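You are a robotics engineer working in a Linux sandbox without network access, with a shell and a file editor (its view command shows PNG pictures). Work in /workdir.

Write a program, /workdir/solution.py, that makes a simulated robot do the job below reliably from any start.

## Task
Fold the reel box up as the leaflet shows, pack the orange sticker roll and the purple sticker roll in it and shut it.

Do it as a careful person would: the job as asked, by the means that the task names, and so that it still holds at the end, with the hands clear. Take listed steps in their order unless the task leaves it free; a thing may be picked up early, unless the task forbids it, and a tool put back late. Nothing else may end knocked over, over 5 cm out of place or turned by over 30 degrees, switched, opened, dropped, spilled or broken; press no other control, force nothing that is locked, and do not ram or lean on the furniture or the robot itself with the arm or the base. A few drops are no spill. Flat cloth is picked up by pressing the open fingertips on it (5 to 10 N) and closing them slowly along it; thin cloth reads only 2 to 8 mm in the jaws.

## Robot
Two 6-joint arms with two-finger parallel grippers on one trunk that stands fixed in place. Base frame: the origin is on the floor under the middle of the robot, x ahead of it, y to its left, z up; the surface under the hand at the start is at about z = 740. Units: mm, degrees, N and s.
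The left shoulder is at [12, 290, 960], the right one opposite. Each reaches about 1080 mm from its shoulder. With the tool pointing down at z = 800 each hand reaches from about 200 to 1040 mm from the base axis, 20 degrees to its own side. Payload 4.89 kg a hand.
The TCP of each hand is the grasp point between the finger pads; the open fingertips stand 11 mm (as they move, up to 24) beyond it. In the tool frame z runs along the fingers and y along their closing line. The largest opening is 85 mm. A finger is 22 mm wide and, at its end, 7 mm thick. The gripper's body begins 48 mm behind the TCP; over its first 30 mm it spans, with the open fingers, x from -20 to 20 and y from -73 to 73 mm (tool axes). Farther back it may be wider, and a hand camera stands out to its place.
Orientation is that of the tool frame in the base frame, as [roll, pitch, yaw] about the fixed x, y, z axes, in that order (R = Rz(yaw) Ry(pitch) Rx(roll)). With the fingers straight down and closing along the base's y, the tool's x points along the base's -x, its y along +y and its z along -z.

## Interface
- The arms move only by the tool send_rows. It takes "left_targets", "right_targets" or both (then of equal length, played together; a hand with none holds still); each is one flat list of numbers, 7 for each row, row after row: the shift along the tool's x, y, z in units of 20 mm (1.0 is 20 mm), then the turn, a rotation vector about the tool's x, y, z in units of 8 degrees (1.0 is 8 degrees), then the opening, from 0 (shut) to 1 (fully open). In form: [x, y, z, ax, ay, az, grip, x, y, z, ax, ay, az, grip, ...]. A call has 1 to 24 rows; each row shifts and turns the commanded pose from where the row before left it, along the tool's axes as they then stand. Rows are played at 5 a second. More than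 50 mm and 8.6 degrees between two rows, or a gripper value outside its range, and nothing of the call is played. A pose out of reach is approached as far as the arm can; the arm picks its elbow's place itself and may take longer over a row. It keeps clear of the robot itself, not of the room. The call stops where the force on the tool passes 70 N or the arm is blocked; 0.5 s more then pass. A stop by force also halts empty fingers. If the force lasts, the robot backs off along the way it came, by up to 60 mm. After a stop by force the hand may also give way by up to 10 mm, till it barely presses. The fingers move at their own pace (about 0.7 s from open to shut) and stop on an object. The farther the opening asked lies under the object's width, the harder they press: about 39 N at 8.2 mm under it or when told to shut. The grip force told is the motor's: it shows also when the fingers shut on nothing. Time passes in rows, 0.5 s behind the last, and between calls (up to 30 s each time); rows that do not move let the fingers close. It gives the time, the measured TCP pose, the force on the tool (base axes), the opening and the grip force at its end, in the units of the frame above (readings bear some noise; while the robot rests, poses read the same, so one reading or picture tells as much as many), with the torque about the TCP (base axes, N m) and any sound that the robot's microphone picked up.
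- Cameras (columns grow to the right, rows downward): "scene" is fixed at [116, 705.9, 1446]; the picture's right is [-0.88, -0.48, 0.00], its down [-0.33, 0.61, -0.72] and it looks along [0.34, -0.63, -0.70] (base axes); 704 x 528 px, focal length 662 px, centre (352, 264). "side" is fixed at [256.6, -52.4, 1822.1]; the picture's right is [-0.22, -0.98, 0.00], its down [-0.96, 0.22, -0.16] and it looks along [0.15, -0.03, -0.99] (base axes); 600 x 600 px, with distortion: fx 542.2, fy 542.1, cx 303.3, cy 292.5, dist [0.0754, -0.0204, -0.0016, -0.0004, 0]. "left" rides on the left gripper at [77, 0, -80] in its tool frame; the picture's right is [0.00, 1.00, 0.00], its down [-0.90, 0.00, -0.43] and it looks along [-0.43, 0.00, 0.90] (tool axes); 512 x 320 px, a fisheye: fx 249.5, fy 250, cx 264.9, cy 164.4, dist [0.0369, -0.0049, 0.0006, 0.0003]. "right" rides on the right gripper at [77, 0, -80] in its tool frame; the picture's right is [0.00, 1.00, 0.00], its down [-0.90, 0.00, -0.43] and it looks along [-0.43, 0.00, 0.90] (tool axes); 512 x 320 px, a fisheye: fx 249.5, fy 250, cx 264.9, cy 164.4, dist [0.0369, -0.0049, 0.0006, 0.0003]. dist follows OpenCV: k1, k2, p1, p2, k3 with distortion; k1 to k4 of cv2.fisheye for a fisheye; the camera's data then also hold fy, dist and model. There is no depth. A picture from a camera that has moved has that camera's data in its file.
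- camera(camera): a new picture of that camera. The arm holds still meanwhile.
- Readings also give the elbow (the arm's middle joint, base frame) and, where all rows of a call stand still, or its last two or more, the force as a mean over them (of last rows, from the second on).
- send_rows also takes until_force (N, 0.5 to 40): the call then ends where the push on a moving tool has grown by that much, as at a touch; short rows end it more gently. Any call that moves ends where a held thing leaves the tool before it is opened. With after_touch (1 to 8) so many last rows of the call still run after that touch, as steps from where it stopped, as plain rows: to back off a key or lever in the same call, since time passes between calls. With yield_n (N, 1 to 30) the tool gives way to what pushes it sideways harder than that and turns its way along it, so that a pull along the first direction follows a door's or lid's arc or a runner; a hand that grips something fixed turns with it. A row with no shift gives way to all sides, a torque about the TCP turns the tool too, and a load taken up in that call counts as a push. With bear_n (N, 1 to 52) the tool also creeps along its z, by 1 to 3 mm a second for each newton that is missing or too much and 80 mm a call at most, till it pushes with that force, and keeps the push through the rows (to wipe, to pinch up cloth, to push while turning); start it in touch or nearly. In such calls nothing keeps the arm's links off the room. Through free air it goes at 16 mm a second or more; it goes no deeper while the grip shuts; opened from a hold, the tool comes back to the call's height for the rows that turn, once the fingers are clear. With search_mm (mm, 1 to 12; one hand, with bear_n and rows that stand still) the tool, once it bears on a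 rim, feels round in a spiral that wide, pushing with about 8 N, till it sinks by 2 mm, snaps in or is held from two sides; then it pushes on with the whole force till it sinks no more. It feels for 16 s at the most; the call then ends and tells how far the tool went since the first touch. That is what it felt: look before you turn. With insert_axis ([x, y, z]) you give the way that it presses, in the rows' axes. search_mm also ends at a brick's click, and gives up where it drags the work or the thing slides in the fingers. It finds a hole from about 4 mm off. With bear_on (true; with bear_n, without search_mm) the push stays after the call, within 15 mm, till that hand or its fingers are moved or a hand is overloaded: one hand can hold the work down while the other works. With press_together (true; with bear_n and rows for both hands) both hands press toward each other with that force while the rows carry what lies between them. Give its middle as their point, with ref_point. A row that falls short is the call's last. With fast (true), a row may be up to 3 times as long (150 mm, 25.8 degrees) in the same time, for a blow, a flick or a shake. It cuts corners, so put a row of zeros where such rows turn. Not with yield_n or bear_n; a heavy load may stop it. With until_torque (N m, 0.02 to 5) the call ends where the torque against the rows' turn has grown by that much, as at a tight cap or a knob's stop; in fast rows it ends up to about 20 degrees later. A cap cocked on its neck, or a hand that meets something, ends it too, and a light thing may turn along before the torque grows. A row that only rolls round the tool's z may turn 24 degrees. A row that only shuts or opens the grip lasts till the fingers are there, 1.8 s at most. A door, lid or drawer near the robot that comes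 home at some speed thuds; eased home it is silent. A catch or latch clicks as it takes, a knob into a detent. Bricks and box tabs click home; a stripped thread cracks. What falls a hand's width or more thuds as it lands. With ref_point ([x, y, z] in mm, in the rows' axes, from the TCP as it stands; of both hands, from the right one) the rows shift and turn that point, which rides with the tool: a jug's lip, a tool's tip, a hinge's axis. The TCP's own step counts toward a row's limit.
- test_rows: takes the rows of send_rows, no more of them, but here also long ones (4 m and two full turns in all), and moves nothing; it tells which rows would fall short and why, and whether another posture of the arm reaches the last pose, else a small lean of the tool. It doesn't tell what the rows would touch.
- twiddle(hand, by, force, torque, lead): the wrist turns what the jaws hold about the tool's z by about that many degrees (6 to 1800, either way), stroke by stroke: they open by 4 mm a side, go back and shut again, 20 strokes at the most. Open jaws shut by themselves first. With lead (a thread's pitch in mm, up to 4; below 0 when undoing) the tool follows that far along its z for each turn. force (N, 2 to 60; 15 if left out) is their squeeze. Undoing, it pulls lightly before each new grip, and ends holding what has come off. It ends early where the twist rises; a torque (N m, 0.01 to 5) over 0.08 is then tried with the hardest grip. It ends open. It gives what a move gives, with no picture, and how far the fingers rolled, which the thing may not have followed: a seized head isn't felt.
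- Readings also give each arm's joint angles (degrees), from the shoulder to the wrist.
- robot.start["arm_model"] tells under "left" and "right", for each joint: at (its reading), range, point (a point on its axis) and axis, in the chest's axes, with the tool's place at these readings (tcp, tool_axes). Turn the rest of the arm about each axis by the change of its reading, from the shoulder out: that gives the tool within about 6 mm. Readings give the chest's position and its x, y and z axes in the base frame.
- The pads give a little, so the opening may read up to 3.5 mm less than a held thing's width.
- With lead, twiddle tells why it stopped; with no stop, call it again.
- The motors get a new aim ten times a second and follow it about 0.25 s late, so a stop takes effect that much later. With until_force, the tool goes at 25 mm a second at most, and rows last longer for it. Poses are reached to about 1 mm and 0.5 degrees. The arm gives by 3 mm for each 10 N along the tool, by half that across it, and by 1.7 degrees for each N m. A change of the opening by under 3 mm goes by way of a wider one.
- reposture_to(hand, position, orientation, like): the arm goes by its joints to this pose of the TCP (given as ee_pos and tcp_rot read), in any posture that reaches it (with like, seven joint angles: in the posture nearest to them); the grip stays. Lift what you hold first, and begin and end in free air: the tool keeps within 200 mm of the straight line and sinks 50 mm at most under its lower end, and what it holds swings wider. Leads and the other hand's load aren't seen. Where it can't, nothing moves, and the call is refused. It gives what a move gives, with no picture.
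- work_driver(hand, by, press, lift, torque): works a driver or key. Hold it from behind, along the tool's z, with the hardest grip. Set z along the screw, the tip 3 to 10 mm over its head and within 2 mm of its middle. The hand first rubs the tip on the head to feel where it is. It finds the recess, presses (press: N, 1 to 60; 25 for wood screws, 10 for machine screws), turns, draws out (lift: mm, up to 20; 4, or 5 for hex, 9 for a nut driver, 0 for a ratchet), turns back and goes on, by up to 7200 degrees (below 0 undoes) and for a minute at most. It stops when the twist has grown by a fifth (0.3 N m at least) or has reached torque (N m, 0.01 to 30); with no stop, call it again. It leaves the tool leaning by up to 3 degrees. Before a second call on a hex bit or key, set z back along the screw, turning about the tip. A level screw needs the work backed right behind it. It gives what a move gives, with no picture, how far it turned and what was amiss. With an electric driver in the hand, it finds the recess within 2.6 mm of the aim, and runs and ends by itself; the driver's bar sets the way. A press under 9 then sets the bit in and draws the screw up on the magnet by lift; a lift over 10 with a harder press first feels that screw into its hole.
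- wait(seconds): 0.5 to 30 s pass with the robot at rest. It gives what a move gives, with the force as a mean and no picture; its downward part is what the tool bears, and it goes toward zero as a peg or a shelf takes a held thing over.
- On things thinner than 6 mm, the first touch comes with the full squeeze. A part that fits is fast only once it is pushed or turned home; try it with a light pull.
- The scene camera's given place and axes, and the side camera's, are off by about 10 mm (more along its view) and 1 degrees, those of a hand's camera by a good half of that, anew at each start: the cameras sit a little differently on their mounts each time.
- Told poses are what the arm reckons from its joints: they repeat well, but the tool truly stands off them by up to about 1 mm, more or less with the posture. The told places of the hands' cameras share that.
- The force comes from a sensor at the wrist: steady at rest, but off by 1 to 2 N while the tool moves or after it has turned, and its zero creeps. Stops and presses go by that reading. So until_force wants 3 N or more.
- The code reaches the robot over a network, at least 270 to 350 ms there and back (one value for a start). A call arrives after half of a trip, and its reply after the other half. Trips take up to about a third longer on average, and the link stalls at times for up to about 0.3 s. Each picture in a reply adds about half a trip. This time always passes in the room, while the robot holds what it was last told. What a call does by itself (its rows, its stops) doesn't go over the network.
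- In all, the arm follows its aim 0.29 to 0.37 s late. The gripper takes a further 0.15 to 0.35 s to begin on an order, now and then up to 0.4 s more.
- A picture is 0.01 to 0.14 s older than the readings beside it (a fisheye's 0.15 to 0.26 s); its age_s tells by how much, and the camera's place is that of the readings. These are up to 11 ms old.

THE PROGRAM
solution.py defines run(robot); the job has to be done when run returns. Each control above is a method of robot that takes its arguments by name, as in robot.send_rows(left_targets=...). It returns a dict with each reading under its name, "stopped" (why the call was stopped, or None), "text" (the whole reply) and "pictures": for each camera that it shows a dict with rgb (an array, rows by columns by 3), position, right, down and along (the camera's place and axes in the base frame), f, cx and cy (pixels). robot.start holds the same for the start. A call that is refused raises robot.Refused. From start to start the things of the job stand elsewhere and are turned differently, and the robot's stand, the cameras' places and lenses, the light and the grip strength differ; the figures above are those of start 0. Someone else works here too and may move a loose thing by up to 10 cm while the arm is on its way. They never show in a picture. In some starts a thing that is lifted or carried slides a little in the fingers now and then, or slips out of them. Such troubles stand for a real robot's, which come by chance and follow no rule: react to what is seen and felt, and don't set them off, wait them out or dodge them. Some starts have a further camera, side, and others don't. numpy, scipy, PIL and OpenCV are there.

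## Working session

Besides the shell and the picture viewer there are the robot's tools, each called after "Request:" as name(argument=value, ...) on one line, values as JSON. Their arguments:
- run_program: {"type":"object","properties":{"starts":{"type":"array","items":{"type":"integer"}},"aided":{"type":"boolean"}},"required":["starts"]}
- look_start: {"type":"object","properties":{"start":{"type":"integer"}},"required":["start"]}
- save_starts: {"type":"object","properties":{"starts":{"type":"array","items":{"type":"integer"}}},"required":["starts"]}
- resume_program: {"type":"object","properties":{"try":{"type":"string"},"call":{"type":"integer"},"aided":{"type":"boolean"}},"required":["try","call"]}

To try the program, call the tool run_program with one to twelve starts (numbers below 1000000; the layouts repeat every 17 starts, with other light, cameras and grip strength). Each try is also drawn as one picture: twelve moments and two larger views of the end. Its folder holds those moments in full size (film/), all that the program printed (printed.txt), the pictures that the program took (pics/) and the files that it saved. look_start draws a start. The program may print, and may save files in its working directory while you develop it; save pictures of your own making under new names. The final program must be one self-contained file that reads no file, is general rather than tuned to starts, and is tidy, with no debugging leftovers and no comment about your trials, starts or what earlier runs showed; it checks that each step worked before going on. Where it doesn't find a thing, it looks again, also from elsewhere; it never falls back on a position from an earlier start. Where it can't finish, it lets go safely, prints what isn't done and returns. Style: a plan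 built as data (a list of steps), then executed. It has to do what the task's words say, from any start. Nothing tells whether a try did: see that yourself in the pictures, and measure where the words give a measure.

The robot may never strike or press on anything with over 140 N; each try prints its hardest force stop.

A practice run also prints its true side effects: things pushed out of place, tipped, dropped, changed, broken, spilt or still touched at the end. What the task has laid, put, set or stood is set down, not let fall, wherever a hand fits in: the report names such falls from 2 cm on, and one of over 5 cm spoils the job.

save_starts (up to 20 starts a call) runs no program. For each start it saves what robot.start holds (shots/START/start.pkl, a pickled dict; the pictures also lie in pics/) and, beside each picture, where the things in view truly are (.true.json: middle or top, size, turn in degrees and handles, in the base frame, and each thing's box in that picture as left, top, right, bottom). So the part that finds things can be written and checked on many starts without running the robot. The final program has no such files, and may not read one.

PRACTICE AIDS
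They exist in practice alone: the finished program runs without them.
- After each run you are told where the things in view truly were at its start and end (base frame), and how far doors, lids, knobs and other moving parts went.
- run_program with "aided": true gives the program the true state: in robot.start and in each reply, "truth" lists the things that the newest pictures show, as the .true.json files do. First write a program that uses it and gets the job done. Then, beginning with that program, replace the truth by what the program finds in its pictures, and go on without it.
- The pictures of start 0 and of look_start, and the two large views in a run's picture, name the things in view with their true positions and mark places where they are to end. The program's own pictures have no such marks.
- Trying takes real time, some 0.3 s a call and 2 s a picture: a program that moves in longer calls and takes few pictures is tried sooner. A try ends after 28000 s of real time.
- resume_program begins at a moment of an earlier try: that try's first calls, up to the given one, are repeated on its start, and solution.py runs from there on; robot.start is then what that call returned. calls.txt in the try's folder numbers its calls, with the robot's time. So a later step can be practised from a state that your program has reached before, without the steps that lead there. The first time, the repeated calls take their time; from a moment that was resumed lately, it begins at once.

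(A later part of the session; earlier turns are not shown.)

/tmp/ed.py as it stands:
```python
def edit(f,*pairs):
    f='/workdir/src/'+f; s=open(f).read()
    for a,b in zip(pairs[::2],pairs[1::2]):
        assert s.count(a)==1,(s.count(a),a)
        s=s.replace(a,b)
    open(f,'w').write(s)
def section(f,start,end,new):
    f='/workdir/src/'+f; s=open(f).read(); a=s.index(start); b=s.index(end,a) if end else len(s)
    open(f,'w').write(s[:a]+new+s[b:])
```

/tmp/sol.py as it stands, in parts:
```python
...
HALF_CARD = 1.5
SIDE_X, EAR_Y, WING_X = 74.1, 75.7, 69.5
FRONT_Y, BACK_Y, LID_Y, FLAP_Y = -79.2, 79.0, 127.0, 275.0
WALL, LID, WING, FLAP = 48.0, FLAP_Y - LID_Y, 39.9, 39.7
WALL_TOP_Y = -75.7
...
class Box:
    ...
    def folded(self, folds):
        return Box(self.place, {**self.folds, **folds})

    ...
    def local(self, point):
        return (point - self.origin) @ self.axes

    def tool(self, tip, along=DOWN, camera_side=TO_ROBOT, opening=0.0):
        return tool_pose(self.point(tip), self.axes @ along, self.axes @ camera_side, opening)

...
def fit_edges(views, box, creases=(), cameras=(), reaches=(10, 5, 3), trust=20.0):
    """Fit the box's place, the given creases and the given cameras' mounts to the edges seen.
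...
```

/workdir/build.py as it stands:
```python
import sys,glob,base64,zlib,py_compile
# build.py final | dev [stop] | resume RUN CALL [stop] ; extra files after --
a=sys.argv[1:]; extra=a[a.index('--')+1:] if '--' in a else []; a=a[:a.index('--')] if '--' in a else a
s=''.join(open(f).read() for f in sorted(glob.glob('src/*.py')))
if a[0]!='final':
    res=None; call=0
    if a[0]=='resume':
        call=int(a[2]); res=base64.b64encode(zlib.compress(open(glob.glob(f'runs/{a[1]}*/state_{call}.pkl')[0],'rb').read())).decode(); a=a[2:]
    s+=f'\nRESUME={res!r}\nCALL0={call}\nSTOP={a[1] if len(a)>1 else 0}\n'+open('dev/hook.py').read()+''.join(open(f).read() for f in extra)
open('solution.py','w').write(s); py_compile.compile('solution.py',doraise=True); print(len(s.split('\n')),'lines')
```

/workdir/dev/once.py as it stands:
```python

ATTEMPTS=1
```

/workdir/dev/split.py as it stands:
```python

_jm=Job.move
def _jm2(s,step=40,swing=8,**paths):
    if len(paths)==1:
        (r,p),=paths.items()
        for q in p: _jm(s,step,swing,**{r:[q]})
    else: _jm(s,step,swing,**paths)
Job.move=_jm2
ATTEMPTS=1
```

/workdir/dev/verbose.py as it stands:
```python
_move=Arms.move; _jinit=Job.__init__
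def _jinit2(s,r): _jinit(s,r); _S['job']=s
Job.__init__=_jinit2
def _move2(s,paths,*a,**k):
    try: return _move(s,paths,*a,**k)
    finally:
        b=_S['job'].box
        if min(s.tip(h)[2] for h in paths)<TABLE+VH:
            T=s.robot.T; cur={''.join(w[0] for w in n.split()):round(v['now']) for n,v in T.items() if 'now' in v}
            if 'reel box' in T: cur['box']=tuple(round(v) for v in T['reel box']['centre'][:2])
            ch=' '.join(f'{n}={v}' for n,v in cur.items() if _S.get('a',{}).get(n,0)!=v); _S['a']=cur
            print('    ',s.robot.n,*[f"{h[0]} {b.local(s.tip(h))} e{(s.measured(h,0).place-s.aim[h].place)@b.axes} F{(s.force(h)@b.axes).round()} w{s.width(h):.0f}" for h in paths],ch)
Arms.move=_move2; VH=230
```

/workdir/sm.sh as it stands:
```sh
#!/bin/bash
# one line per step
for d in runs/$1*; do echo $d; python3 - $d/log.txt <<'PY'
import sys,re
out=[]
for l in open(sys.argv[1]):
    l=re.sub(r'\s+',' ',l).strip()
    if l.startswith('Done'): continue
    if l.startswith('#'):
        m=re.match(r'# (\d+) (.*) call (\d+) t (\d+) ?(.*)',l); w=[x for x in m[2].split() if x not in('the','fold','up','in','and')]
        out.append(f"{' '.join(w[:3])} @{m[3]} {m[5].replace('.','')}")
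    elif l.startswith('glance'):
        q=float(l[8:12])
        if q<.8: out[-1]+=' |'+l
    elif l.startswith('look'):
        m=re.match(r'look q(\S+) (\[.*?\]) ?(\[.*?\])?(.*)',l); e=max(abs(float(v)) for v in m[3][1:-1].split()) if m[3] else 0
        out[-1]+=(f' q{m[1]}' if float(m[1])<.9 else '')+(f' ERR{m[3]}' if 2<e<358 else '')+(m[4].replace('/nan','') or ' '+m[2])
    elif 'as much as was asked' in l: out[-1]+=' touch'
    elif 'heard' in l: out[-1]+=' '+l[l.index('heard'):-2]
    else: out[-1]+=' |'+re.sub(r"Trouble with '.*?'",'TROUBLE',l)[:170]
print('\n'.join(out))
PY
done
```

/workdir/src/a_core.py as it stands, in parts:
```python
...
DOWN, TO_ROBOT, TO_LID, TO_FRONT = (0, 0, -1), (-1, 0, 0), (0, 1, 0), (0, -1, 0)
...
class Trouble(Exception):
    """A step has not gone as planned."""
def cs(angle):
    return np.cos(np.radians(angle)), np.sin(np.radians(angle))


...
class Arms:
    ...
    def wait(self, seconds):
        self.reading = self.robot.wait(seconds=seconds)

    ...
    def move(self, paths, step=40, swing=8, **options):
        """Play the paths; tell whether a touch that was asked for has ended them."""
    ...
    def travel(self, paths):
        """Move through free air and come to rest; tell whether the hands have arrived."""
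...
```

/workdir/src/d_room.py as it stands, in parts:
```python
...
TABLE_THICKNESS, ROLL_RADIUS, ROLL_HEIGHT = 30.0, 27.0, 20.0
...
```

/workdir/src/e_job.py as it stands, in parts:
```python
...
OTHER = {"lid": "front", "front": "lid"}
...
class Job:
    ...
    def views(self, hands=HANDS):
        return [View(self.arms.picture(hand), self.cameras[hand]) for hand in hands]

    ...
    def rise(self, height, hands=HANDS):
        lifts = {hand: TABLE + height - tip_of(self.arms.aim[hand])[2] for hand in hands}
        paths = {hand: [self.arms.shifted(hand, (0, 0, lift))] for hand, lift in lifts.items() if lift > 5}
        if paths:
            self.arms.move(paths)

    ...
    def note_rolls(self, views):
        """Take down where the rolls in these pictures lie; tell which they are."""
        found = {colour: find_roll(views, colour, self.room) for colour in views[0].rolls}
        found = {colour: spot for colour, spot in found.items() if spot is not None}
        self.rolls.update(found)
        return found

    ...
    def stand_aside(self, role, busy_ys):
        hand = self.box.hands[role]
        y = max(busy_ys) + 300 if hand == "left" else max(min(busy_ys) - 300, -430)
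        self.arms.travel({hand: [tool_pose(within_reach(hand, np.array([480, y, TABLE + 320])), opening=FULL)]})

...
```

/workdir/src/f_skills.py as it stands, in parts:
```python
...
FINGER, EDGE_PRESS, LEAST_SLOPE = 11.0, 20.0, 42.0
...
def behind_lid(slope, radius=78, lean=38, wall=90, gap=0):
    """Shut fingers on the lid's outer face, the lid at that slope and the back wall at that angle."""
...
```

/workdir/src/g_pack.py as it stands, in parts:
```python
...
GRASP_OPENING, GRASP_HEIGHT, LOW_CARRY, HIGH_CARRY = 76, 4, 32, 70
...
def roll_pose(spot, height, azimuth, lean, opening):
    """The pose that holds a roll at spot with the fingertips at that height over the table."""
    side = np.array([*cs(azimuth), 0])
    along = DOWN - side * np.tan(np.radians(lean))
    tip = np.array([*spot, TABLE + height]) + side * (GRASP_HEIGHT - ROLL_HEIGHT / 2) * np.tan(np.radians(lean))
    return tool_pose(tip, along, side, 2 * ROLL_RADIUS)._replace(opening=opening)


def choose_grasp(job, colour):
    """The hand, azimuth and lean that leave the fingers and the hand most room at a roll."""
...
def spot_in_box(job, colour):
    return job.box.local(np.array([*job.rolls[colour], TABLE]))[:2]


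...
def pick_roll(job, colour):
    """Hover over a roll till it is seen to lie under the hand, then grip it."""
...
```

View /tmp/m.png

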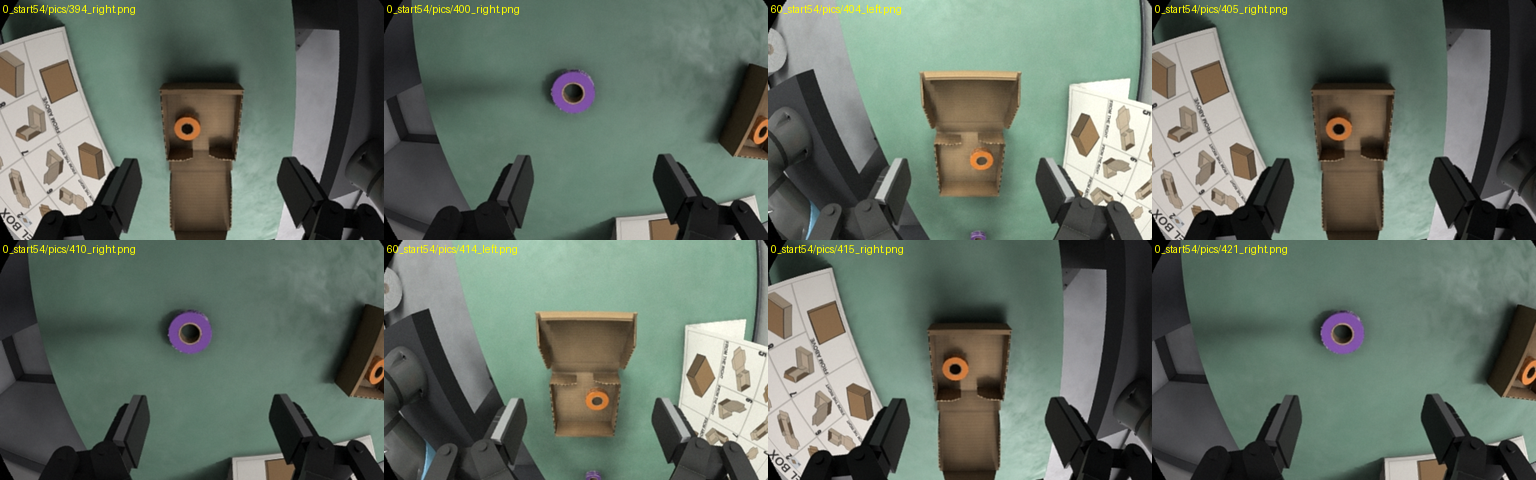

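```bash
cd /workdir && python3 - <<'EOF'
import sys; sys.path.insert(0,'/tmp')
from ed import *
section('g_pack.py','def pick_roll(job, colour):','def carry_path','''def pick_roll(job, colour):
    """Hover over a roll, following it till it is seen to lie under the hand, then grip it."""
    arms = job.arms

    def pose(height, opening):
        return roll_pose(spot, height, azimuth, lean, opening)

    def lies_under(*heights):
        if not arms.travel({hand: [pose(height, width) for height in heights]}):
            raise Trouble(f"the {colour} roll is out of reach")
        del job.rolls[colour]
        if colour not in job.note_rolls(job.views([hand])):
            raise Trouble(f"the {colour} roll is gone")
        return np.linalg.norm(job.rolls[colour] - spot) < 15

    for _ in range(3):
        spot, (hand, azimuth, lean) = job.rolls[colour], choose_grasp(job, colour)
        role = "lid" if hand == job.box.hands["lid"] else "front"
        width = GRASP_OPENING - 10 * (np.abs(spot_in_box(job, colour)).max() < SIDE_X)
        job.rise(280)
        job.stand_aside(OTHER[role], (spot[1], job.box.place[1]))
        if lies_under(280, 150):
            spot = job.rolls[colour]
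            if lies_under(60):
                break
    else:
        raise Trouble(f"the {colour} roll does not stay in its place")
    spot = job.rolls.pop(colour)
    if arms.move({hand: [pose(55, width), pose(GRASP_HEIGHT, width)]}, until_force=6):
        raise Trouble("something lies under a finger")
    arms.move({hand: [pose(GRASP_HEIGHT, 0)] * 7})
    if abs(arms.width(hand) - 2 * ROLL_RADIUS) > 7:
        raise Trouble(f"the fingers have missed the {colour} roll")
    return role, spot, azimuth, lean


''')
EOF
./sm.sh 060_start63 | cut -c1-420; grep -E "glance|look" runs/060_start63/log.txt | cut -c1-75 | sed 's/  */ /g' | tr '\n' ';'; echo; echo;  grep -E "glance|look" runs/060_start53/log.txt | sed 's/  */ /g' | sed -E 's/look q(....) \[[^]]*\] (\[[^]]*\]).*/L\1\2/' | tr '\n' ';'
```

```text
runs/060_start63
find blank rolls @0 
far side @21 [4] fs=96/95 ffe=-42/-42 fbe=-42/-42
near side @46 [40] ns=96/95 nfe=-44/-44 nbe=-44/-44
far front ear @72 [52] ffe=92/92 fs=87/86
near front ear @85 [69] nfe=93/92 ns=85/84
near back ear @98 [36] |low agreement 0.3 [449.7 110.6 -16.7] {'near back ear': 88, 'near side': 98} |low agreement 0.3 [449.3 109.5 -17. ] {'near back ear': 25, 'near side': 98} |roll purple jumped [389.6 -94.2] [ 377.6 -130.2] nbe=-6/-5 ns=93/92 |TROUBLE: the near back ear stands at -6 degrees nbe=-6/-5 ns=93/92
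near back ear @119 [10] |slide lid 76 [440.9 68.9 -19.7] -> [430.9 88.9 0.3] |glance q0.79 [ 0.5 -0. 0.6] [432.4 88.7 0.3] nbe=87/91 ns=87/86
far back ear @147 [10] fbe=87/91 fs=87/86
set far side @160 [26] fs=91/91
set near side @171 [86] ns=92/92
lift front wall @182 [47] fw=23/22
front wall @203 [14] fw=51/51 wt=33/41 iw=12/2
roll inner wall @216 [134] heard: click, click fw=90/89 wt=91/88 iw=90/91
lift back wall @234 [36] bw=2/2 l=-3/-2 |TROUBLE: the back wall stands at 2 degrees bw=3/2 l=-4/-2
lift back wall @259 [39] bw=18/18 l=-2/-2
stand back wall @281 [99] bw=39/40 l=1/-0 f=10/10
far wing @299 [13] fw=96/96 bw=41/40 l=-2/-0
near wing @317 [37] nw=6/5 bw=38/38 l=-0/-0 |TROUBLE: the near wing stands at 6 degrees nw=6/5 bw=38/38 l=-1/-0
near wing @339 [58] nw=97/96 bw=39/37 l=-3/0
flap @357 [55] f=50/54 bw=36/36 l=-0/-0
pack orange roll @374  touch |roll orange [27.8 13.7] [465.7 87.1 0.5]
pack purple roll @395  touch |roll purple [-27.2 -10.9] [465.7 87.1 0.5]
see that both @416 
shut lid @416 [103] bw=88/87 l=87/93 f=89/86 |The box is folded, packed and shut.
 glance q0.95 [-0.2 0.5 0. ]; look q0.99 [434.4 136.2 -18.4] [ 1.4 0.2 -0.4] fs=96/95 ffe=-42/-42 fbe=; glance q0.97 [ 0.6 -0.1 0. ]; look q0.99 [436. 135.5 -18.1] [ 1. 0.5 -0.1] ns=96/95 nfe=-44/-44 nbe=; glance q0.93 [ 0.2 -0.3 0.1]; look q0.99 [436.3 136. -18.1] [ 1.3 0. -0.1] ffe=92/92 fs=87/86; glance q0.96 [-0.5 -0.9 0.1]; look q0.99 [437.9 135.8 -17.8] [ 0.9 -0.2 0.2] nfe=93/92 ns=85/84; glance q0.92 [0.4 0.1 0. ]; look q0.98 [440.8 68.4 -19.7] [-0.2 0.4 -0.7] nbe=-6/-5 ns=93/92; look q0.98 [440.9 68.9 -19.7] [-0.1 0.9 -0.7] nbe=-6/-5 ns=93/92; glance q0.79 [ 0.5 -0. 0.6]; look q0.98 [432.4 88.7 0.3] [0.4 0.7 0.3]; glance q0.97 [1.1 0.3 0.2]; look q0.98 [432.7 89.1 0.2] [0.7 0.1 0.2] nbe=87/91 ns=87/86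; glance q0.86 [0.5 0.3 0.1]; look q0.99 [433. 88.9 0.2] [ 1. -0.1 0.2] fbe=87/91 fs=87/86; glance q0.94 [-0.1 0.5 0.2]; look q0.99 [433. 89.2 0.2] [1. 0.2 0.2] fs=91/91; glance q0.97 [ 0.7 -0.2 0.1]; look q0.99 [433. 89.3 0.3] [-0. 0.3 0.3] ns=92/92; glance q0.93 [-0.2 0.1 0.2]; look q0.99 [432.9 88.9 -0.5] [ 0.9 0.9 -0.5] fw=23/22; glance q0.82 [-1.1 1.4 0.1]; look q0.99 [433. 88.9 -0.6] [ 0. -0.1 -0.6] fw=51/51 wt=33/41 iw=12/2; glance q0.97 [-0.7 0.5 -0.1]; look q0.99 [434.4 88.8 -0.6] [ 0.4 -0.2 -0.6] fw=90/89 wt=91/88 iw=90/9; glance q0.97 [ 0.7 -0.4 -0. ]; look q0.99 [435.3 89.5 -2.3] [ 0.3 0.5 -0.3] bw=2/2 l=-3/-2; look q0.99 [435.3 89.4 -2.3] [ 0.3 0.4 -0.3] bw=3/2 l=-4/-2; glance q0.97 [ 0.3 -0.3 0. ]; look q0.99 [436.2 90.2 -4.6] [ 0.2 0.2 -0.6] bw=18/18 l=-2/-2; glance q0.98 [-0. -1.8 -0.2]; look q0.99 [436.9 89.8 -4.5] [ 0.9 -0.2 -0.5] bw=39/40 l=1/-0 f=10/10; glance q0.98 [-0.3 -1.3 -0.5]; look q0.99 [435.7 90.5 -4.8] [ 0.7 -0.5 0.2] fw=96/96 bw=41/40 l=-2/-0; glance q0.98 [-0.1 -2.6 -0.3]; look q0.99 [462.6 86.9 -0.1] [ 0.6 -0.1 -0.1] nw=6/5 bw=38/38 l=-0/-0; look q0.99 [462.8 87.1 -0.1] [ 0.8 0.1 -0.1] nw=6/5 bw=38/38 l=-1/-0; glance q0.95 [-0.2 0. 0.2]; look q0.99 [464.9 86.9 0.5] [ 0.9 -0.1 -0.5] nw=97/96 bw=39/37 l=-3/0; glance q0.95 [-0.4 -0.2 -0.3]; look q0.99 [465.5 86.7 0.5] [ 0.5 -0.3 -0.5] f=50/54 bw=36/36 l=-0/-0; glance q0.94 [-0.1 0.4 0.2]; look q0.99 [465.7 87.1 0.5] [ 0.7 0.1 -0.5]; glance q0.96 [-0.5 -0.6 -0.3]; look q0.99 [465.7 87.1 0.5] [ 0.7 0.1 -0.5]; glance q0.91 [-0.2 0.6 -0.1]; look q0.99 [465.9 83.1 0.5] [ 0.9 0.1 -0.5] bw=88/87 l=87/93 f=89/86;

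 glance q0.95 [-0.4 0.9 0.1]; L0.98[-0.8 -0.4 0.1]; glance q0.95 [ 1.8 0.6 -0. ]; L0.99[-0.5 -0.3 -0.3]; glance q0.97 [ 1.3 -0.2 0. ]; L0.99[-0.8 0.1 -0.1]; glance q0.95 [0. 1.1 0. ]; L0.99[-0.3 -0.4 0. ]; glance q0.96 [0.7 1.1 0.1]; L0.99[-0.4 -0.4 -0. ]; glance q0.90 [0.3 1.5 0. ]; L0.98[-0.5 -0.1 -0.1]; glance q0.87 [ 1.2 -0.4 0.3]; L0.98[ 0.1 -0.9 -0. ]; glance q0.94 [-0.3 1.1 0. ]; L0.98[-0.4 -0.1 0.1]; glance q0.96 [ 0.6 0.4 -0.1]; L0.98[-0.2 -0.4 0.1]; glance q0.96 [ 1.2 -0.2 0. ]; L0.98[-0.7 -0.1 0.3]; glance q0.83 [ 0.2 1.6 -0.1]; L0.98[-0.5 0.7 0.2]; glance q0.95 [-0.1 -0.8 0. ]; L0.98[ 0.1 -1.2 0.2]; glance q0.96 [-0.4 0.9 -0. ]; L0.98[-0.4 0. -0.1]; glance q0.95 [ 0.8 -3. -0.6]; L0.98[ 0.2 -1.1 0.1]; glance q0.97 [ 2. -4.3 -0. ]; L0.99[-0.1 -0.7 -0.2]; glance q0.96 [ 2.4 -4.4 -0.4]; L0.98[ 0.3 -0.7 -0. ]; glance q0.96 [ 0.8 -2.5 -0.4]; L0.99[ 0.9 -1.6 -0.2]; glance q0.90 [1.8 0.8 0.2]; L0.99[ 0.9 -1.7 -0.2]; glance q0.95 [ 0.2 -0.7 0.1]; L0.99[ 0.6 -1.6 -0.2]; glance q0.87 [ 1.1 -3.2 0.1]; L0.98[-0.1 -1. -0.1]; L0.97[-0. -0.9 0.1]; glance q0.97 [-0.4 1.1 0.5]; L0.98[-0.1 -1.2 0.2]; L0.98[-0.2 -1.2 0.2]; glance q0.97 [-1.2 0.8 -0.2]; L0.98[ 0.9 -1. 0.7]; glance q0.97 [-1. 1.4 0.1]; L0.98[ 0.3 -0.5 -0.2]; glance q0.97 [-1.3 1. -0. ];
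```

```bash
cd /workdir && python3 build.py resume 060_start53 343 -- dev/verbose.py dev/once.py
```

```text
1494 lines
```

Request:
resume_program(try="060_start53", call=343, aided=true)

```text
start 53: the program ran to its end; ended at 771 s after 24 calls; force stops 0; side effects: none; picture: runs/061_start53/film.png
truly, at the start (base frame, mm): reel box middle [644.0, 143.0, 741.0], turned 30.0 degrees; sticker roll middle [796.0, -81.0, 750.0], turned -159.0 degrees; reel box inside top [644.0, 144.0, 743.0], turned 30.0 degrees; sticker roll middle [866.0, -169.0, 750.0], turned 114.0 degrees; reel box back wall middle [593.0, 232.0, 741.0], turned to -0.0 degrees (shut 90.0, open 0.0); reel box lid middle [544.0, 317.0, 741.0], turned to -0.0 degrees (shut 90.0, open 0.0); reel box left back ear middle [508.0, 183.0, 741.0], turned to 0.0 degrees (shut 90.0, open 0.0); reel box left lid wing middle [466.0, 276.0, 741.0], turned to 0.0 degrees (shut 90.0, open 0.0); reel box right back ear middle [678.0, 281.0, 741.0], turned to 0.0 degrees (shut 90.0, open 0.0); reel box right lid wing middle [618.0, 364.0, 741.0], turned to 0.0 degrees (shut 90.0, open 0.0); reel box lid flap middle [497.0, 398.0, 741.0], turned to 0.0 degrees (shut 90.0, open 0.0); reel box left side middle [560.0, 94.0, 741.0], turned to -0.0 degrees (shut 90.0, open 0.0); reel box right side middle [729.0, 192.0, 741.0], turned to -0.0 degrees (shut 90.0, open 0.0); reel box front wall middle [696.0, 54.0, 741.0], turned to -0.0 degrees (shut 90.0, open 0.0); reel box left front ear middle [612.0, 3.0, 741.0], turned to -0.0 degrees (shut 90.0, open 0.0); reel box right front ear middle [782.0, 101.0, 741.0], turned to -0.0 degrees (shut 90.0, open 0.0)
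truly, at the end (base frame, mm): reel box middle [585.0, 92.0, 741.0], turned 22.0 degrees; sticker roll middle [605.0, 113.0, 753.0], turned -138.0 degrees; reel box inside top [585.0, 93.0, 743.0], turned 22.0 degrees; sticker roll middle [564.0, 69.0, 753.0], turned 135.0 degrees; reel box lid flap middle [552.0, 174.0, 937.0], turned to 54.0 degrees (shut 90.0, open 0.0); reel box lid middle [544.0, 191.0, 852.0], turned to 41.9 degrees (shut 90.0, open 0.0); reel box left lid wing middle [489.0, 149.0, 855.0], turned to 97.7 degrees (shut 90.0, open 0.0); reel box right lid wing middle [613.0, 199.0, 855.0], turned to 97.5 degrees (shut 90.0, open 0.0); reel box wall top middle [614.0, 21.0, 790.0], turned to 86.9 degrees (shut 90.0, open 0.0); reel box front wall middle [615.0, 18.0, 766.0], turned to 89.4 degrees (shut 90.0, open 0.0); reel box inner wall middle [613.0, 25.0, 766.0], turned to 92.2 degrees (shut 90.0, open 0.0); reel box left front ear middle [573.0, 4.0, 765.0], turned to 89.6 degrees (shut 90.0, open 0.0); reel box right front ear middle [655.0, 38.0, 765.0], turned to 89.6 degrees (shut 90.0, open 0.0); reel box back wall middle [549.0, 179.0, 760.0], turned to 50.0 degrees (shut 90.0, open 0.0); reel box left side middle [517.0, 64.0, 766.0], turned to 90.0 degrees (shut 90.0, open 0.0); reel box right side middle [653.0, 119.0, 766.0], turned to 91.5 degrees (shut 90.0, open 0.0)
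truly, parts that move: reel box back wall turns from 90 (shut) to 0 (open) degrees: -0 at the start, -0.7 to 90.7 on the way, 50 at the end; reel box lid turns from 90 (shut) to 0 (open) degrees: -0 at the start, -2.8 to 73.5 on the way, 41.9 at the end; reel box left back ear turns from 90 (shut) to 0 (open) degrees: 0 at the start, -74 to 161.1 on the way, 92.5 at the end; reel box left lid wing turns from 90 (shut) to 0 (open) degrees: 0 at the start, 0 to 164.2 on the way, 97.7 at the end; reel box right back ear turns from 90 (shut) to 0 (open) degrees: 0 at the start, -74.7 to 157.5 on the way, 90.4 at the end; reel box right lid wing turns from 90 (shut) to 0 (open) degrees: 0 at the start, -0.2 to 164 on the way, 97.5 at the end; reel box lid flap turns from 90 (shut) to 0 (open) degrees: 0 at the start, 0 to 94.6 on the way, 54 at the end; reel box left side turns from 90 (shut) to 0 (open) degrees: -0 at the start, -0 to 159.4 on the way, 90 at the end
Trouble with 'shut the lid': the back wall stands at 48 degrees
Not done: shut the lid
```

```bash
cd /workdir; cat runs/061_start53/log.txt | cut -c1-220
```

```text
# 20 shut the lid call 343 t 728 [78.]
     344 l [  0.8 330.  219.3] e[ 0.7  0.  -0.7] F[-3.  2. -2.] w0 r [  0.4 -76.7  90.4] e[ 0.5 -0.2  0.4] F[-2. -3.  2.] w0 lf=53 rlw=98 llw=98 wt=87 fw=89 iw=92 lfe=90 rfe=90 bw=36 rs=92 ls=90 lbe=92 rbe=90 box=(581, 9
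  glance q0.85 [ 0.8 -3.3  0.1]
     347 l [ -0.3 329.6 219.5] e[-0.4 -0.4 -0.5] F[ 0. -0.  0.] w0 r [  0.3 -76.8  59.9] e[ 0.4 -0.3 -0.1] F[ 0. -0. -1.] w0 
     348 l [ -0.2 330.3 200.3] e[-0.3  0.3  0.3] F[-0. -0. -0.] w0 r [  0.3 -76.4  50.2] e[ 0.3  0.  10.1] F[-7. -1. 23.] w0 
     349 l [ -1.3 201.5  53.4] e[-1.2  0.1 -0.2] F[-1.  0. -1.] w0 box=(582, 97)
     351 l [-1.  25.4 89.4] e[-0.9  0.7  0.6] F[-1.  2.  1.] w0 l=55 fw=90 bw=91
     352 r [   0.3 -140.2  140.4] e[ 0.3 -0.3  0.4] F[ 0. -0. -1.] w0 fw=89 bw=90 box=(582, 96)
     353 l [-0.4 21.6 84.7] e[-0.3  0.3  0.7] F[-0.  0.  1.] w0 l=60 box=(583, 94)
     356 r [  0.2 -97.7 123.3] e[0.2 0.  0.8] F[-1. -1. -1.] w0 
     357 r [  0.4 -71.1  90. ] e[ 0.4 -0.8 -0.3] F[ 0. -3.  0.] w0 lf=95 box=(583, 95)
     358 r [ -0.2 -79.4  56.5] e[-0.3 -0.9  0.5] F[ 1. -1. -0.] w0 l [-0.  20.5 72.1] e[-0.   3.2  8.8] F[-3.  9. 22.] w0 lf=92 l=73 bw=91 rbe=92 box=(584, 95)
     359 r [  -0.2 -129.8   90.3] e[-0.2  0.2  0.3] F[-1. -0. -1.] w0 lf=91 l=74 box=(584, 94)
     360 l [ 0.3 19.3 72. ] e[ 0.2  4.3 15.4] F[-3. 12. 37.] w0 l=73 lbe=94 rbe=94
     362 l [-1.  18.2 76.9] e[-0.9  0.9 -0.3] F[-0.  1.  0.] w0 lf=54 l=69 bw=90 lbe=93 rbe=91 box=(585, 92)
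     363 l [-0.6 18.  90.5] e[-0.5  0.7  0.5] F[ 1.  1. -0.] w0 l=61 bw=88 lbe=92 rbe=90
  look q0.98 [585.4  90.7  22.2] [ 0.4 -1.3  0.2] bw=48/50 l=44/42 f=52/54
Trouble with 'shut the lid': the back wall stands at 48 degrees
Not done: shut the lid
```

```bash
cd /workdir && python3 - <<'EOF'
import sys; sys.path.insert(0,'/tmp')
from ed import *
section('f_skills.py','def shut(job, worker):',None,'''def push_lid_over(job):
    """Push the lid over from behind, so that the back wall stands upright before the wings go in."""
    wall, lid = job.box.folds["back wall"], job.box.folds["lid"]
    if lid < 25:
        wall, slope = min(wall, 45), min(wall + lid, 50)
        approach = [(slope, 140, 45, wall, 35), (slope, 80, 45, wall, 15)]
        push = [(55, 80, 45, 50), (75, 80, 40, 68), (100, 78, 38, 88), (115, 75), (130, 73), (140, 76)]
    else:
        approach = [(wall, 100, 40, wall, 35), (wall, -8, 40, wall, 10)]
        push = [(angle, -8, 40, angle) for angle in np.linspace(wall, 89, 5)] + [(89, 3, 40, 89), (140, 12)]
    job.move(lid=[job.box.tool(*behind_lid(*where)) for where in approach])
    job.move(10, 5, lid=[job.box.tool(*behind_lid(*where)) for where in [*push, (146,)]])


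def shut(job, worker):
    """Push the lid over, bend the flap in, guide it behind the front wall and press the lid down."""
    def push(*where):
        return job.box.tool(*behind_lid(*where))

    def guide(y, z):
        return job.box.tool((0, y, z), (0, cs(15)[1], -cs(15)[0]), TO_FRONT)

    def on_flap(slope, angle, depth, gap=0):
        (cos, sin), (flap_cos, flap_sin), off = cs(slope), cs(slope + angle), HALF_CARD + gap
        return guide(BACK_Y + LID * cos + depth * flap_cos + off * flap_sin - FINGER * cs(15)[0],
                     WALL + HALF_CARD + LID * sin + depth * flap_sin - off * flap_cos - FINGER * cs(15)[1])

    push_lid_over(job)
    job.move(front=[guide(WALL_TOP_Y, 58), guide(-130, 60), guide(-140, 140)])
    job.move(5, lid=[push(152)])
    job.arms.wait(0.5)
    held_at = job.box.origin
    job.box, _ = fit_edges(job.views([job.box.hands["front"]]), job.box.folded({"back wall": 90, "lid": 60}),
                           ["back wall", "lid", "flap"], trust=5)
    radius = 78 - np.clip(job.box.local(held_at)[1], 0, 6)
    job.move(front=[on_flap(152, 45, 32, 15)])
    job.move(6, front=[on_flap(152, angle, depth) for angle, depth in ((65, 32), (75, 31), (90, 29), (110, 27))])
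    job.move(4, front=[on_flap(slope, 110, 26) for slope in (157, 162, 166)] + [guide(y, 56) for y in (-75, -77, -79)],
             lid=[push(slope, radius) for slope in (157, 162, 166, 169, 172, 174)])
    job.move(10, front=[guide(-90, 60), guide(-130, 90)])
    job.move(2, lid=[push(178, radius), push(181.3, radius)])
    job.arms.wait(2)
    job.move(lid=[push(160)])
''')
EOF
python3 build.py resume 060_start53 343 -- dev/verbose.py dev/once.py
```

```text
1504 lines
```

Request:
resume_program(try="060_start53", call=343, aided=true)

```text
start 53: the program ran to its end; ended at 771 s after 24 calls; force stops 0; side effects: none; picture: runs/062_start53/film.png
truly, at the start (base frame, mm): reel box middle [644.0, 143.0, 741.0], turned 30.0 degrees; sticker roll middle [796.0, -81.0, 750.0], turned -159.0 degrees; reel box inside top [644.0, 144.0, 743.0], turned 30.0 degrees; sticker roll middle [866.0, -169.0, 750.0], turned 114.0 degrees; reel box back wall middle [593.0, 232.0, 741.0], turned to -0.0 degrees (shut 90.0, open 0.0); reel box lid middle [544.0, 317.0, 741.0], turned to -0.0 degrees (shut 90.0, open 0.0); reel box left back ear middle [508.0, 183.0, 741.0], turned to 0.0 degrees (shut 90.0, open 0.0); reel box left lid wing middle [466.0, 276.0, 741.0], turned to 0.0 degrees (shut 90.0, open 0.0); reel box right back ear middle [678.0, 281.0, 741.0], turned to 0.0 degrees (shut 90.0, open 0.0); reel box right lid wing middle [618.0, 364.0, 741.0], turned to 0.0 degrees (shut 90.0, open 0.0); reel box lid flap middle [497.0, 398.0, 741.0], turned to 0.0 degrees (shut 90.0, open 0.0); reel box left side middle [560.0, 94.0, 741.0], turned to -0.0 degrees (shut 90.0, open 0.0); reel box right side middle [729.0, 192.0, 741.0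], turned to -0.0 degrees (shut 90.0, open 0.0); reel box front wall middle [696.0, 54.0, 741.0], turned to -0.0 degrees (shut 90.0, open 0.0); reel box left front ear middle [612.0, 3.0, 741.0], turned to -0.0 degrees (shut 90.0, open 0.0); reel box right front ear middle [782.0, 101.0, 741.0], turned to -0.0 degrees (shut 90.0, open 0.0)
truly, at the end (base frame, mm): reel box middle [586.0, 94.0, 741.0], turned 22.0 degrees; sticker roll middle [606.0, 115.0, 753.0], turned -138.0 degrees; reel box inside top [585.0, 96.0, 743.0], turned 22.0 degrees; sticker roll middle [564.0, 72.0, 753.0], turned 135.0 degrees; reel box wall top middle [614.0, 23.0, 790.0], turned to 86.9 degrees (shut 90.0, open 0.0); reel box front wall middle [615.0, 20.0, 766.0], turned to 89.4 degrees (shut 90.0, open 0.0); reel box lid middle [583.0, 101.0, 788.0], turned to 93.8 degrees (shut 90.0, open 0.0); reel box inner wall middle [612.0, 27.0, 766.0], turned to 92.2 degrees (shut 90.0, open 0.0); reel box lid flap middle [611.0, 31.0, 766.0], turned to 85.8 degrees (shut 90.0, open 0.0); reel box left lid wing middle [522.0, 73.0, 769.0], turned to 97.7 degrees (shut 90.0, open 0.0); reel box back wall middle [556.0, 169.0, 766.0], turned to 87.5 degrees (shut 90.0, open 0.0); reel box right lid wing middle [646.0, 123.0, 769.0], turned to 97.6 degrees (shut 90.0, open 0.0); reel box left side middle [517.0, 67.0, 766.0], turned to 90.1 degrees (shut 90.0, open 0.0); reel box right side middle [654.0, 121.0, 766.0], turned to 91.5 degrees (shut 90.0, open 0.0); reel box right back ear middle [601.0, 182.0, 765.0], turned to 89.5 degrees (shut 90.0, open 0.0); reel box left back ear middle [514.0, 147.0, 765.0], turned to 89.4 degrees (shut 90.0, open 0.0)
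truly, parts that move: reel box back wall turns from 90 (shut) to 0 (open) degrees: -0 at the start, -0 to 90.6 on the way, 87.5 at the end; reel box lid turns from 90 (shut) to 0 (open) degrees: -0 at the start, -0.2 to 93.8 on the way, 93.8 at the end; reel box left back ear turns from 90 (shut) to 0 (open) degrees: 0 at the start, 0 to 92.2 on the way, 89.4 at the end; reel box left lid wing turns from 90 (shut) to 0 (open) degrees: 0 at the start, 0 to 97.7 on the way, 97.7 at the end; reel box right back ear turns from 90 (shut) to 0 (open) degrees: 0 at the start, 0 to 90.1 on the way, 89.5 at the end; reel box right lid wing turns from 90 (shut) to 0 (open) degrees: 0 at the start, 0 to 97.6 on the way, 97.6 at the end; reel box lid flap turns from 90 (shut) to 0 (open) degrees: 0 at the start, 0 to 101.2 on the way, 85.8 at the end; reel box left side turns from 90 (shut) to 0 (open) degrees: -0 at the start, -0 to 90.1 on the way, 90.1 at the end
The box is folded, packed and shut.
```

```bash
cd /workdir; tail -n +8 runs/062_start53/log.txt | cut -c1-200; python3 build.py resume 060_start53 398 -- dev/verbose.py dev/split.py
```

```text
     352 r [   0.4 -140.4  140. ] e[ 0.3 -0.4  0. ] F[ 0.  0. -1.] w0 l=54 bw=90 box=(582, 96)
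     353 l [-0.5 21.6 84.8] e[-0.5  0.4  0.8] F[0. 0. 0.] w0 l=60 box=(583, 95)
     356 r [  0.1 -97.6 122.5] e[ 0.1  0.1 -0. ] F[ 0. -1. -1.] w0 
     357 r [  0.3 -69.2  89.3] e[ 0.4 -1.6 -0.3] F[ 1. -4. -1.] w0 lf=101
     358 r [  0.7 -79.2  56.5] e[ 0.8 -0.2  0.5] F[-0.  1. -1.] w0 l [-0.6 16.8 63.7] e[-0.5  1.2  0.2] F[-0.  1.  1.] w0 lf=95 l=83 box=(585, 95)
     359 r [   0.6 -130.8   90.3] e[ 0.6 -0.8  0.3] F[-0.  0. -0.] w0 lf=94 l=84
     360 l [-0.7 14.2 56. ] e[-0.7  0.7 -0.5] F[-0.  1.  1.] w0 lf=87 l=93 bw=88 box=(586, 94)
     362 l [-0.9 18.2 76.5] e[-0.9  0.9 -0.7] F[-0.  0. -2.] w0 lf=86 l=94 lbe=89
     363 l [-0.6 18.4 89.3] e[-0.6  1.1 -0.7] F[ 0.  1. -1.] w0 
  look q0.99 [585.7  93.9  21.2] [-0.3 -0.1 -0.8] bw=89/88 l=87/94 f=90/86
Done: shut the lid
The box is folded, packed and shut.
1511 lines
```

Request:
resume_program(try="060_start53", call=398, aided=true)

```text
start 53: the program ran to its end; ended at 881 s after 42 calls; force stops 0; side effects: none; picture: runs/063_start53/film.png
truly, at the start (base frame, mm): reel box middle [644.0, 143.0, 741.0], turned 30.0 degrees; sticker roll middle [796.0, -81.0, 750.0], turned -159.0 degrees; reel box inside top [644.0, 144.0, 743.0], turned 30.0 degrees; sticker roll middle [866.0, -169.0, 750.0], turned 114.0 degrees; reel box back wall middle [593.0, 232.0, 741.0], turned to -0.0 degrees (shut 90.0, open 0.0); reel box lid middle [544.0, 317.0, 741.0], turned to -0.0 degrees (shut 90.0, open 0.0); reel box left back ear middle [508.0, 183.0, 741.0], turned to 0.0 degrees (shut 90.0, open 0.0); reel box left lid wing middle [466.0, 276.0, 741.0], turned to 0.0 degrees (shut 90.0, open 0.0); reel box right back ear middle [678.0, 281.0, 741.0], turned to 0.0 degrees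 (shut 90.0, open 0.0); reel box right lid wing middle [618.0, 364.0, 741.0], turned to 0.0 degrees (shut 90.0, open 0.0); reel box lid flap middle [497.0, 398.0, 741.0], turned to 0.0 degrees (shut 90.0, open 0.0); reel box left side middle [560.0, 94.0, 741.0], turned to -0.0 degrees (shut 90.0, open 0.0); reel box right side middle [729.0, 192.0, 741.0], turned to -0.0 degrees (shut 90.0, open 0.0); reel box front wall middle [696.0, 54.0, 741.0], turned to -0.0 degrees (shut 90.0, open 0.0); reel box left front ear middle [612.0, 3.0, 741.0], turned to -0.0 degrees (shut 90.0, open 0.0); reel box right front ear middle [782.0, 101.0, 741.0], turned to -0.0 degrees (shut 90.0, open 0.0)
truly, at the end (base frame, mm): reel box middle [620.0, 16.0, 741.0], turned 22.0 degrees; sticker roll middle [637.0, 35.0, 753.0], turned -142.0 degrees; reel box inside top [619.0, 18.0, 743.0], turned 22.0 degrees; sticker roll middle [595.0, 2.0, 753.0], turned 135.0 degrees; reel box lid flap middle [601.0, 62.0, 931.0], turned to 48.0 degrees (shut 90.0, open 0.0); reel box lid middle [587.0, 97.0, 851.0], turned to 53.0 degrees (shut 90.0, open 0.0); reel box left lid wing middle [531.0, 54.0, 849.0], turned to 97.3 degrees (shut 90.0, open 0.0); reel box right lid wing middle [656.0, 105.0, 849.0], turned to 97.5 degrees (shut 90.0, open 0.0); reel box wall top middle [649.0, -54.0, 789.0], turned to 92.2 degrees (shut 90.0, open 0.0); reel box inner wall middle [647.0, -51.0, 766.0], turned to 86.9 degrees (shut 90.0, open 0.0); reel box front wall middle [650.0, -57.0, 766.0], turned to 89.4 degrees (shut 90.0, open 0.0); reel box left side middle [551.0, -12.0, 766.0], turned to 89.5 degrees (shut 90.0, open 0.0); reel box right side middle [688.0, 44.0, 766.0], turned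 to 90.9 degrees (shut 90.0, open 0.0); reel box left back ear middle [548.0, 67.0, 766.0], turned to 92.5 degrees (shut 90.0, open 0.0); reel box right back ear middle [634.0, 104.0, 765.0], turned to 90.4 degrees (shut 90.0, open 0.0); reel box back wall middle [584.0, 103.0, 761.0], turned to 53.0 degrees (shut 90.0, open 0.0)
truly, parts that move: reel box back wall turns from 90 (shut) to 0 (open) degrees: -0 at the start, -0 to 91.3 on the way, 53 at the end; reel box lid turns from 90 (shut) to 0 (open) degrees: -0 at the start, -0.1 to 87.3 on the way, 53 at the end; reel box left back ear turns from 90 (shut) to 0 (open) degrees: 0 at the start, 0 to 110.9 on the way, 92.5 at the end; reel box left lid wing turns from 90 (shut) to 0 (open) degrees: 0 at the start, 0 to 97.7 on the way, 97.3 at the end; reel box right back ear turns from 90 (shut) to 0 (open) degrees: 0 at the start, 0 to 110.8 on the way, 90.4 at the end; reel box right lid wing turns from 90 (shut) to 0 (open) degrees: 0 at the start, 0 to 97.6 on the way, 97.5 at the end; reel box lid flap turns from 90 (shut) to 0 (open) degrees: 0 at the start, 0 to 95.2 on the way, 48 at the end; reel box left side turns from 90 (shut) to 0 (open) degrees: -0 at the start, -0 to 90.1 on the way, 89.5 at the end
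Trouble with 'shut the lid': the back wall stands at 51 degrees
Not done: shut the lid
```

```bash
cd /workdir; tail -n +5 runs/063_start53/log.txt | cut -c1-200
```

```text
     403 l [ -0.3 330.3 200.2] e[-0.3  0.3  0.2] F[ 0. -0. -0.] w0 r [  0.3 -76.7  50. ] e[ 0.1 -0.4  9.9] F[-5. -0. 21.] w0 
     404 l [ -0.3 210.3  84.9] e[-0.3 -0.5  0.7] F[ 0.  0. -0.] w0 
     405 l [ -0.7 122.8  18.2] e[-0.7  0.8  0.6] F[0. 1. 0.] w0 
     406 l [  0.1 114.5  24.4] e[-0.   0.1  0.4] F[ 1.  1. -1.] w0 
     407 l [ -0.1 109.3  28.3] e[-0.2  0.3  0.1] F[ 1.  1. -1.] w0 bw=61
     408 l [ -0.2 103.   31.6] e[-0.3  0.1  0.3] F[ 0.  2. -1.] w0 fw=90 bw=71
     409 l [ 0.1 96.5 33.5] e[-0.   0.1  0.1] F[ 2.  2. -1.] w0 bw=80
     410 l [-0.  90.2 34.2] e[-0.1  0.5 -0.1] F[ 2.  3. -1.] w0 bw=90 lbe=90
     411 l [-0.2 89.9 45.6] e[-0.3  0.   0.3] F[ 1.  2. -1.] w0 bw=89
     412 l [ 0.  83.9 52.8] e[-0.   4.4  1.3] F[ 1. 16.  1.] w0 lf=39 fw=91 bw=91 rs=91 lbe=111 rbe=111 box=(584, 99)
     413 l [ 0.2 25.1 88.9] e[0.1 0.4 0.1] F[1. 2. 0.] w0 lf=48 l=54 wt=92 fw=89 iw=87 bw=66 lbe=93 rbe=90 box=(605, 49)
     414 r [ -0.  -76.5  58. ] e[-0.1 -0.8  0. ] F[-0.  0. -0.] w0 lf=40 bw=60 lbe=92 box=(609, 39)
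     415 r [   0.5 -130.5   59.9] e[ 0.4 -0.6 -0.1] F[-0.  1. -0.] w0 l=55
     416 r [  -0.1 -140.1  140.3] e[-0.2 -0.1  0.3] F[ 0. -0. -1.] w0 bw=59
     417 l [-0.4 21.5 83.6] e[-0.5  0.3 -0.4] F[1. 0. 0.] w0 l=59 bw=60
     420 r [ -0.4 -98.3 122.5] e[-0.4 -0.6 -0. ] F[-0.  0. -1.] w0 
     421 r [  0.5 -89.3  98.2] e[ 0.5 -0.6  0.1] F[-0.  0. -0.] w0 
     422 r [  0.3 -84.8  94.3] e[ 0.2 -0.3 -0.2] F[-0.  1.  0.] w0 
     423 r [  0.3 -77.8  91.3] e[ 0.3 -0.6  0.1] F[ 0. -0. -1.] w0 
     424 r [  0.8 -67.8  89.2] e[ 0.7 -0.3 -0.4] F[-0. -1. -0.] w0 
     425 r [ -0.1 -79.9  56.3] e[-0.1 -1.1  0.2] F[ 1. -4. -0.] w0 l [ 2.1 18.6 71.3] e[2.  3.8 7.4] F[-0. 12. 20.] w0 lf=74 l=63 lbe=96 rbe=93 box=(614, 30)
     426 r [  0.5 -90.1  59.7] e[ 0.5 -0.2 -0.3] F[ 0.  1. -0.] w0 lf=53 bw=59 lbe=95 rbe=91 box=(618, 21)
     427 r [   0.4 -130.5   89.8] e[ 0.4 -0.5 -0.2] F[-0.  0. -1.] w0 lf=48 l=62 lbe=92 rbe=90
     428 l [ 0.7 14.3 59.6] e[ 0.7  0.5 -0.1] F[0. 2. 1.] w0 bw=60 lbe=93 box=(619, 19)
     429 l [ 0.1 13.5 56.5] e[0.2 0.6 0. ] F[1. 1. 1.] w0 box=(620, 16)
     431 l [-0.5 17.9 76.3] e[-0.5  0.8 -0.9] F[ 0.  0. -0.] w0 l=53 bw=54 lbe=92
     432 l [ 0.2 17.6 88.7] e[ 0.2  0.5 -1.3] F[ 1.  0. -1.] w0 bw=53
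   low agreement 0.34 [593.4  82.4  21.8] {'back wall': 58, 'lid': 70, 'flap': 0}
   low agreement 0.37 [591.8  93.   21.8] {'back wall': 79, 'lid': 50, 'flap': 0}
  look q0.98 [620.1  15.1  22.4] [ 0.1 -0.9  0.4] bw=51/53 l=56/53 f=27/48
Trouble with 'shut the lid': the back wall stands at 51 degrees
Not done: shut the lid
```

```bash
cd /workdir && python3 - <<'EOF'
import sys; sys.path.insert(0,'/tmp')
from ed import *
edit('f_skills.py','if lid < 25:','if lid < 99:')
EOF
python3 build.py resume 060_start53 371 -- dev/verbose.py dev/split.py
```

```text
1511 lines
```

Request:
resume_program(try="060_start53", call=371, aided=true)

```text
start 53: the program ran to its end; ended at 829 s after 37 calls; force stops 0; side effects: none; picture: runs/064_start53/film.png
truly, at the start (base frame, mm): reel box middle [644.0, 143.0, 741.0], turned 30.0 degrees; sticker roll middle [796.0, -81.0, 750.0], turned -159.0 degrees; reel box inside top [644.0, 144.0, 743.0], turned 30.0 degrees; sticker roll middle [866.0, -169.0, 750.0], turned 114.0 degrees; reel box back wall middle [593.0, 232.0, 741.0], turned to -0.0 degrees (shut 90.0, open 0.0); reel box lid middle [544.0, 317.0, 741.0], turned to -0.0 degrees (shut 90.0, open 0.0); reel box left back ear middle [508.0, 183.0, 741.0], turned to 0.0 degrees (shut 90.0, open 0.0); reel box left lid wing middle [466.0, 276.0, 741.0], turned to 0.0 degrees (shut 90.0, open 0.0); reel box right back ear middle [678.0, 281.0, 741.0], turned to 0.0 degrees (shut 90.0, open 0.0); reel box right lid wing middle [618.0, 364.0, 741.0], turned to 0.0 degrees (shut 90.0, open 0.0); reel box lid flap middle [497.0, 398.0, 741.0], turned to 0.0 degrees (shut 90.0, open 0.0); reel box left side middle [560.0, 94.0, 741.0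], turned to -0.0 degrees (shut 90.0, open 0.0); reel box right side middle [729.0, 192.0, 741.0], turned to -0.0 degrees (shut 90.0, open 0.0); reel box front wall middle [696.0, 54.0, 741.0], turned to -0.0 degrees (shut 90.0, open 0.0); reel box left front ear middle [612.0, 3.0, 741.0], turned to -0.0 degrees (shut 90.0, open 0.0); reel box right front ear middle [782.0, 101.0, 741.0], turned to -0.0 degrees (shut 90.0, open 0.0)
truly, at the end (base frame, mm): reel box middle [580.0, 105.0, 741.0], turned 22.0 degrees; sticker roll middle [601.0, 126.0, 753.0], turned -138.0 degrees; reel box inside top [579.0, 107.0, 743.0], turned 22.0 degrees; sticker roll middle [560.0, 81.0, 753.0], turned 135.0 degrees; reel box lid flap middle [559.0, 158.0, 934.0], turned to 39.4 degrees (shut 90.0, open 0.0); reel box lid middle [547.0, 189.0, 851.0], turned to 52.5 degrees (shut 90.0, open 0.0); reel box left lid wing middle [491.0, 147.0, 850.0], turned to 97.3 degrees (shut 90.0, open 0.0); reel box right lid wing middle [616.0, 197.0, 850.0], turned to 97.5 degrees (shut 90.0, open 0.0); reel box wall top middle [608.0, 35.0, 790.0], turned to 86.9 degrees (shut 90.0, open 0.0); reel box front wall middle [609.0, 32.0, 766.0], turned to 89.4 degrees (shut 90.0, open 0.0); reel box inner wall middle [607.0, 38.0, 766.0], turned to 92.2 degrees (shut 90.0, open 0.0); reel box back wall middle [545.0, 193.0, 760.0], turned to 51.8 degrees (shut 90.0, open 0.0); reel box left back ear middle [508.0, 159.0, 765.0], turned to 88.7 degrees (shut 90.0, open 0.0); reel box right back ear middle [595.0, 193.0, 765.0], turned to 89.9 degrees (shut 90.0, open 0.0); reel box right side middle [648.0, 132.0, 766.0], turned to 91.4 degrees (shut 90.0, open 0.0); reel box left side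 middle [511.0, 78.0, 766.0], turned to 90.0 degrees (shut 90.0, open 0.0)
truly, parts that move: reel box back wall turns from 90 (shut) to 0 (open) degrees: -0 at the start, -0 to 90.7 on the way, 51.8 at the end; reel box lid turns from 90 (shut) to 0 (open) degrees: -0 at the start, -0.1 to 87.1 on the way, 52.5 at the end; reel box left back ear turns from 90 (shut) to 0 (open) degrees: 0 at the start, 0 to 94.6 on the way, 88.7 at the end; reel box left lid wing turns from 90 (shut) to 0 (open) degrees: 0 at the start, 0 to 97.7 on the way, 97.3 at the end; reel box right back ear turns from 90 (shut) to 0 (open) degrees: 0 at the start, 0 to 94.4 on the way, 89.9 at the end; reel box right lid wing turns from 90 (shut) to 0 (open) degrees: 0 at the start, 0 to 97.6 on the way, 97.5 at the end; reel box lid flap turns from 90 (shut) to 0 (open) degrees: 0 at the start, 0 to 95.2 on the way, 39.4 at the end; reel box left side turns from 90 (shut) to 0 (open) degrees: -0 at the start, -0 to 90.1 on the way, 90 at the end
Trouble with 'shut the lid': the back wall stands at 49 degrees
Not done: shut the lid
```

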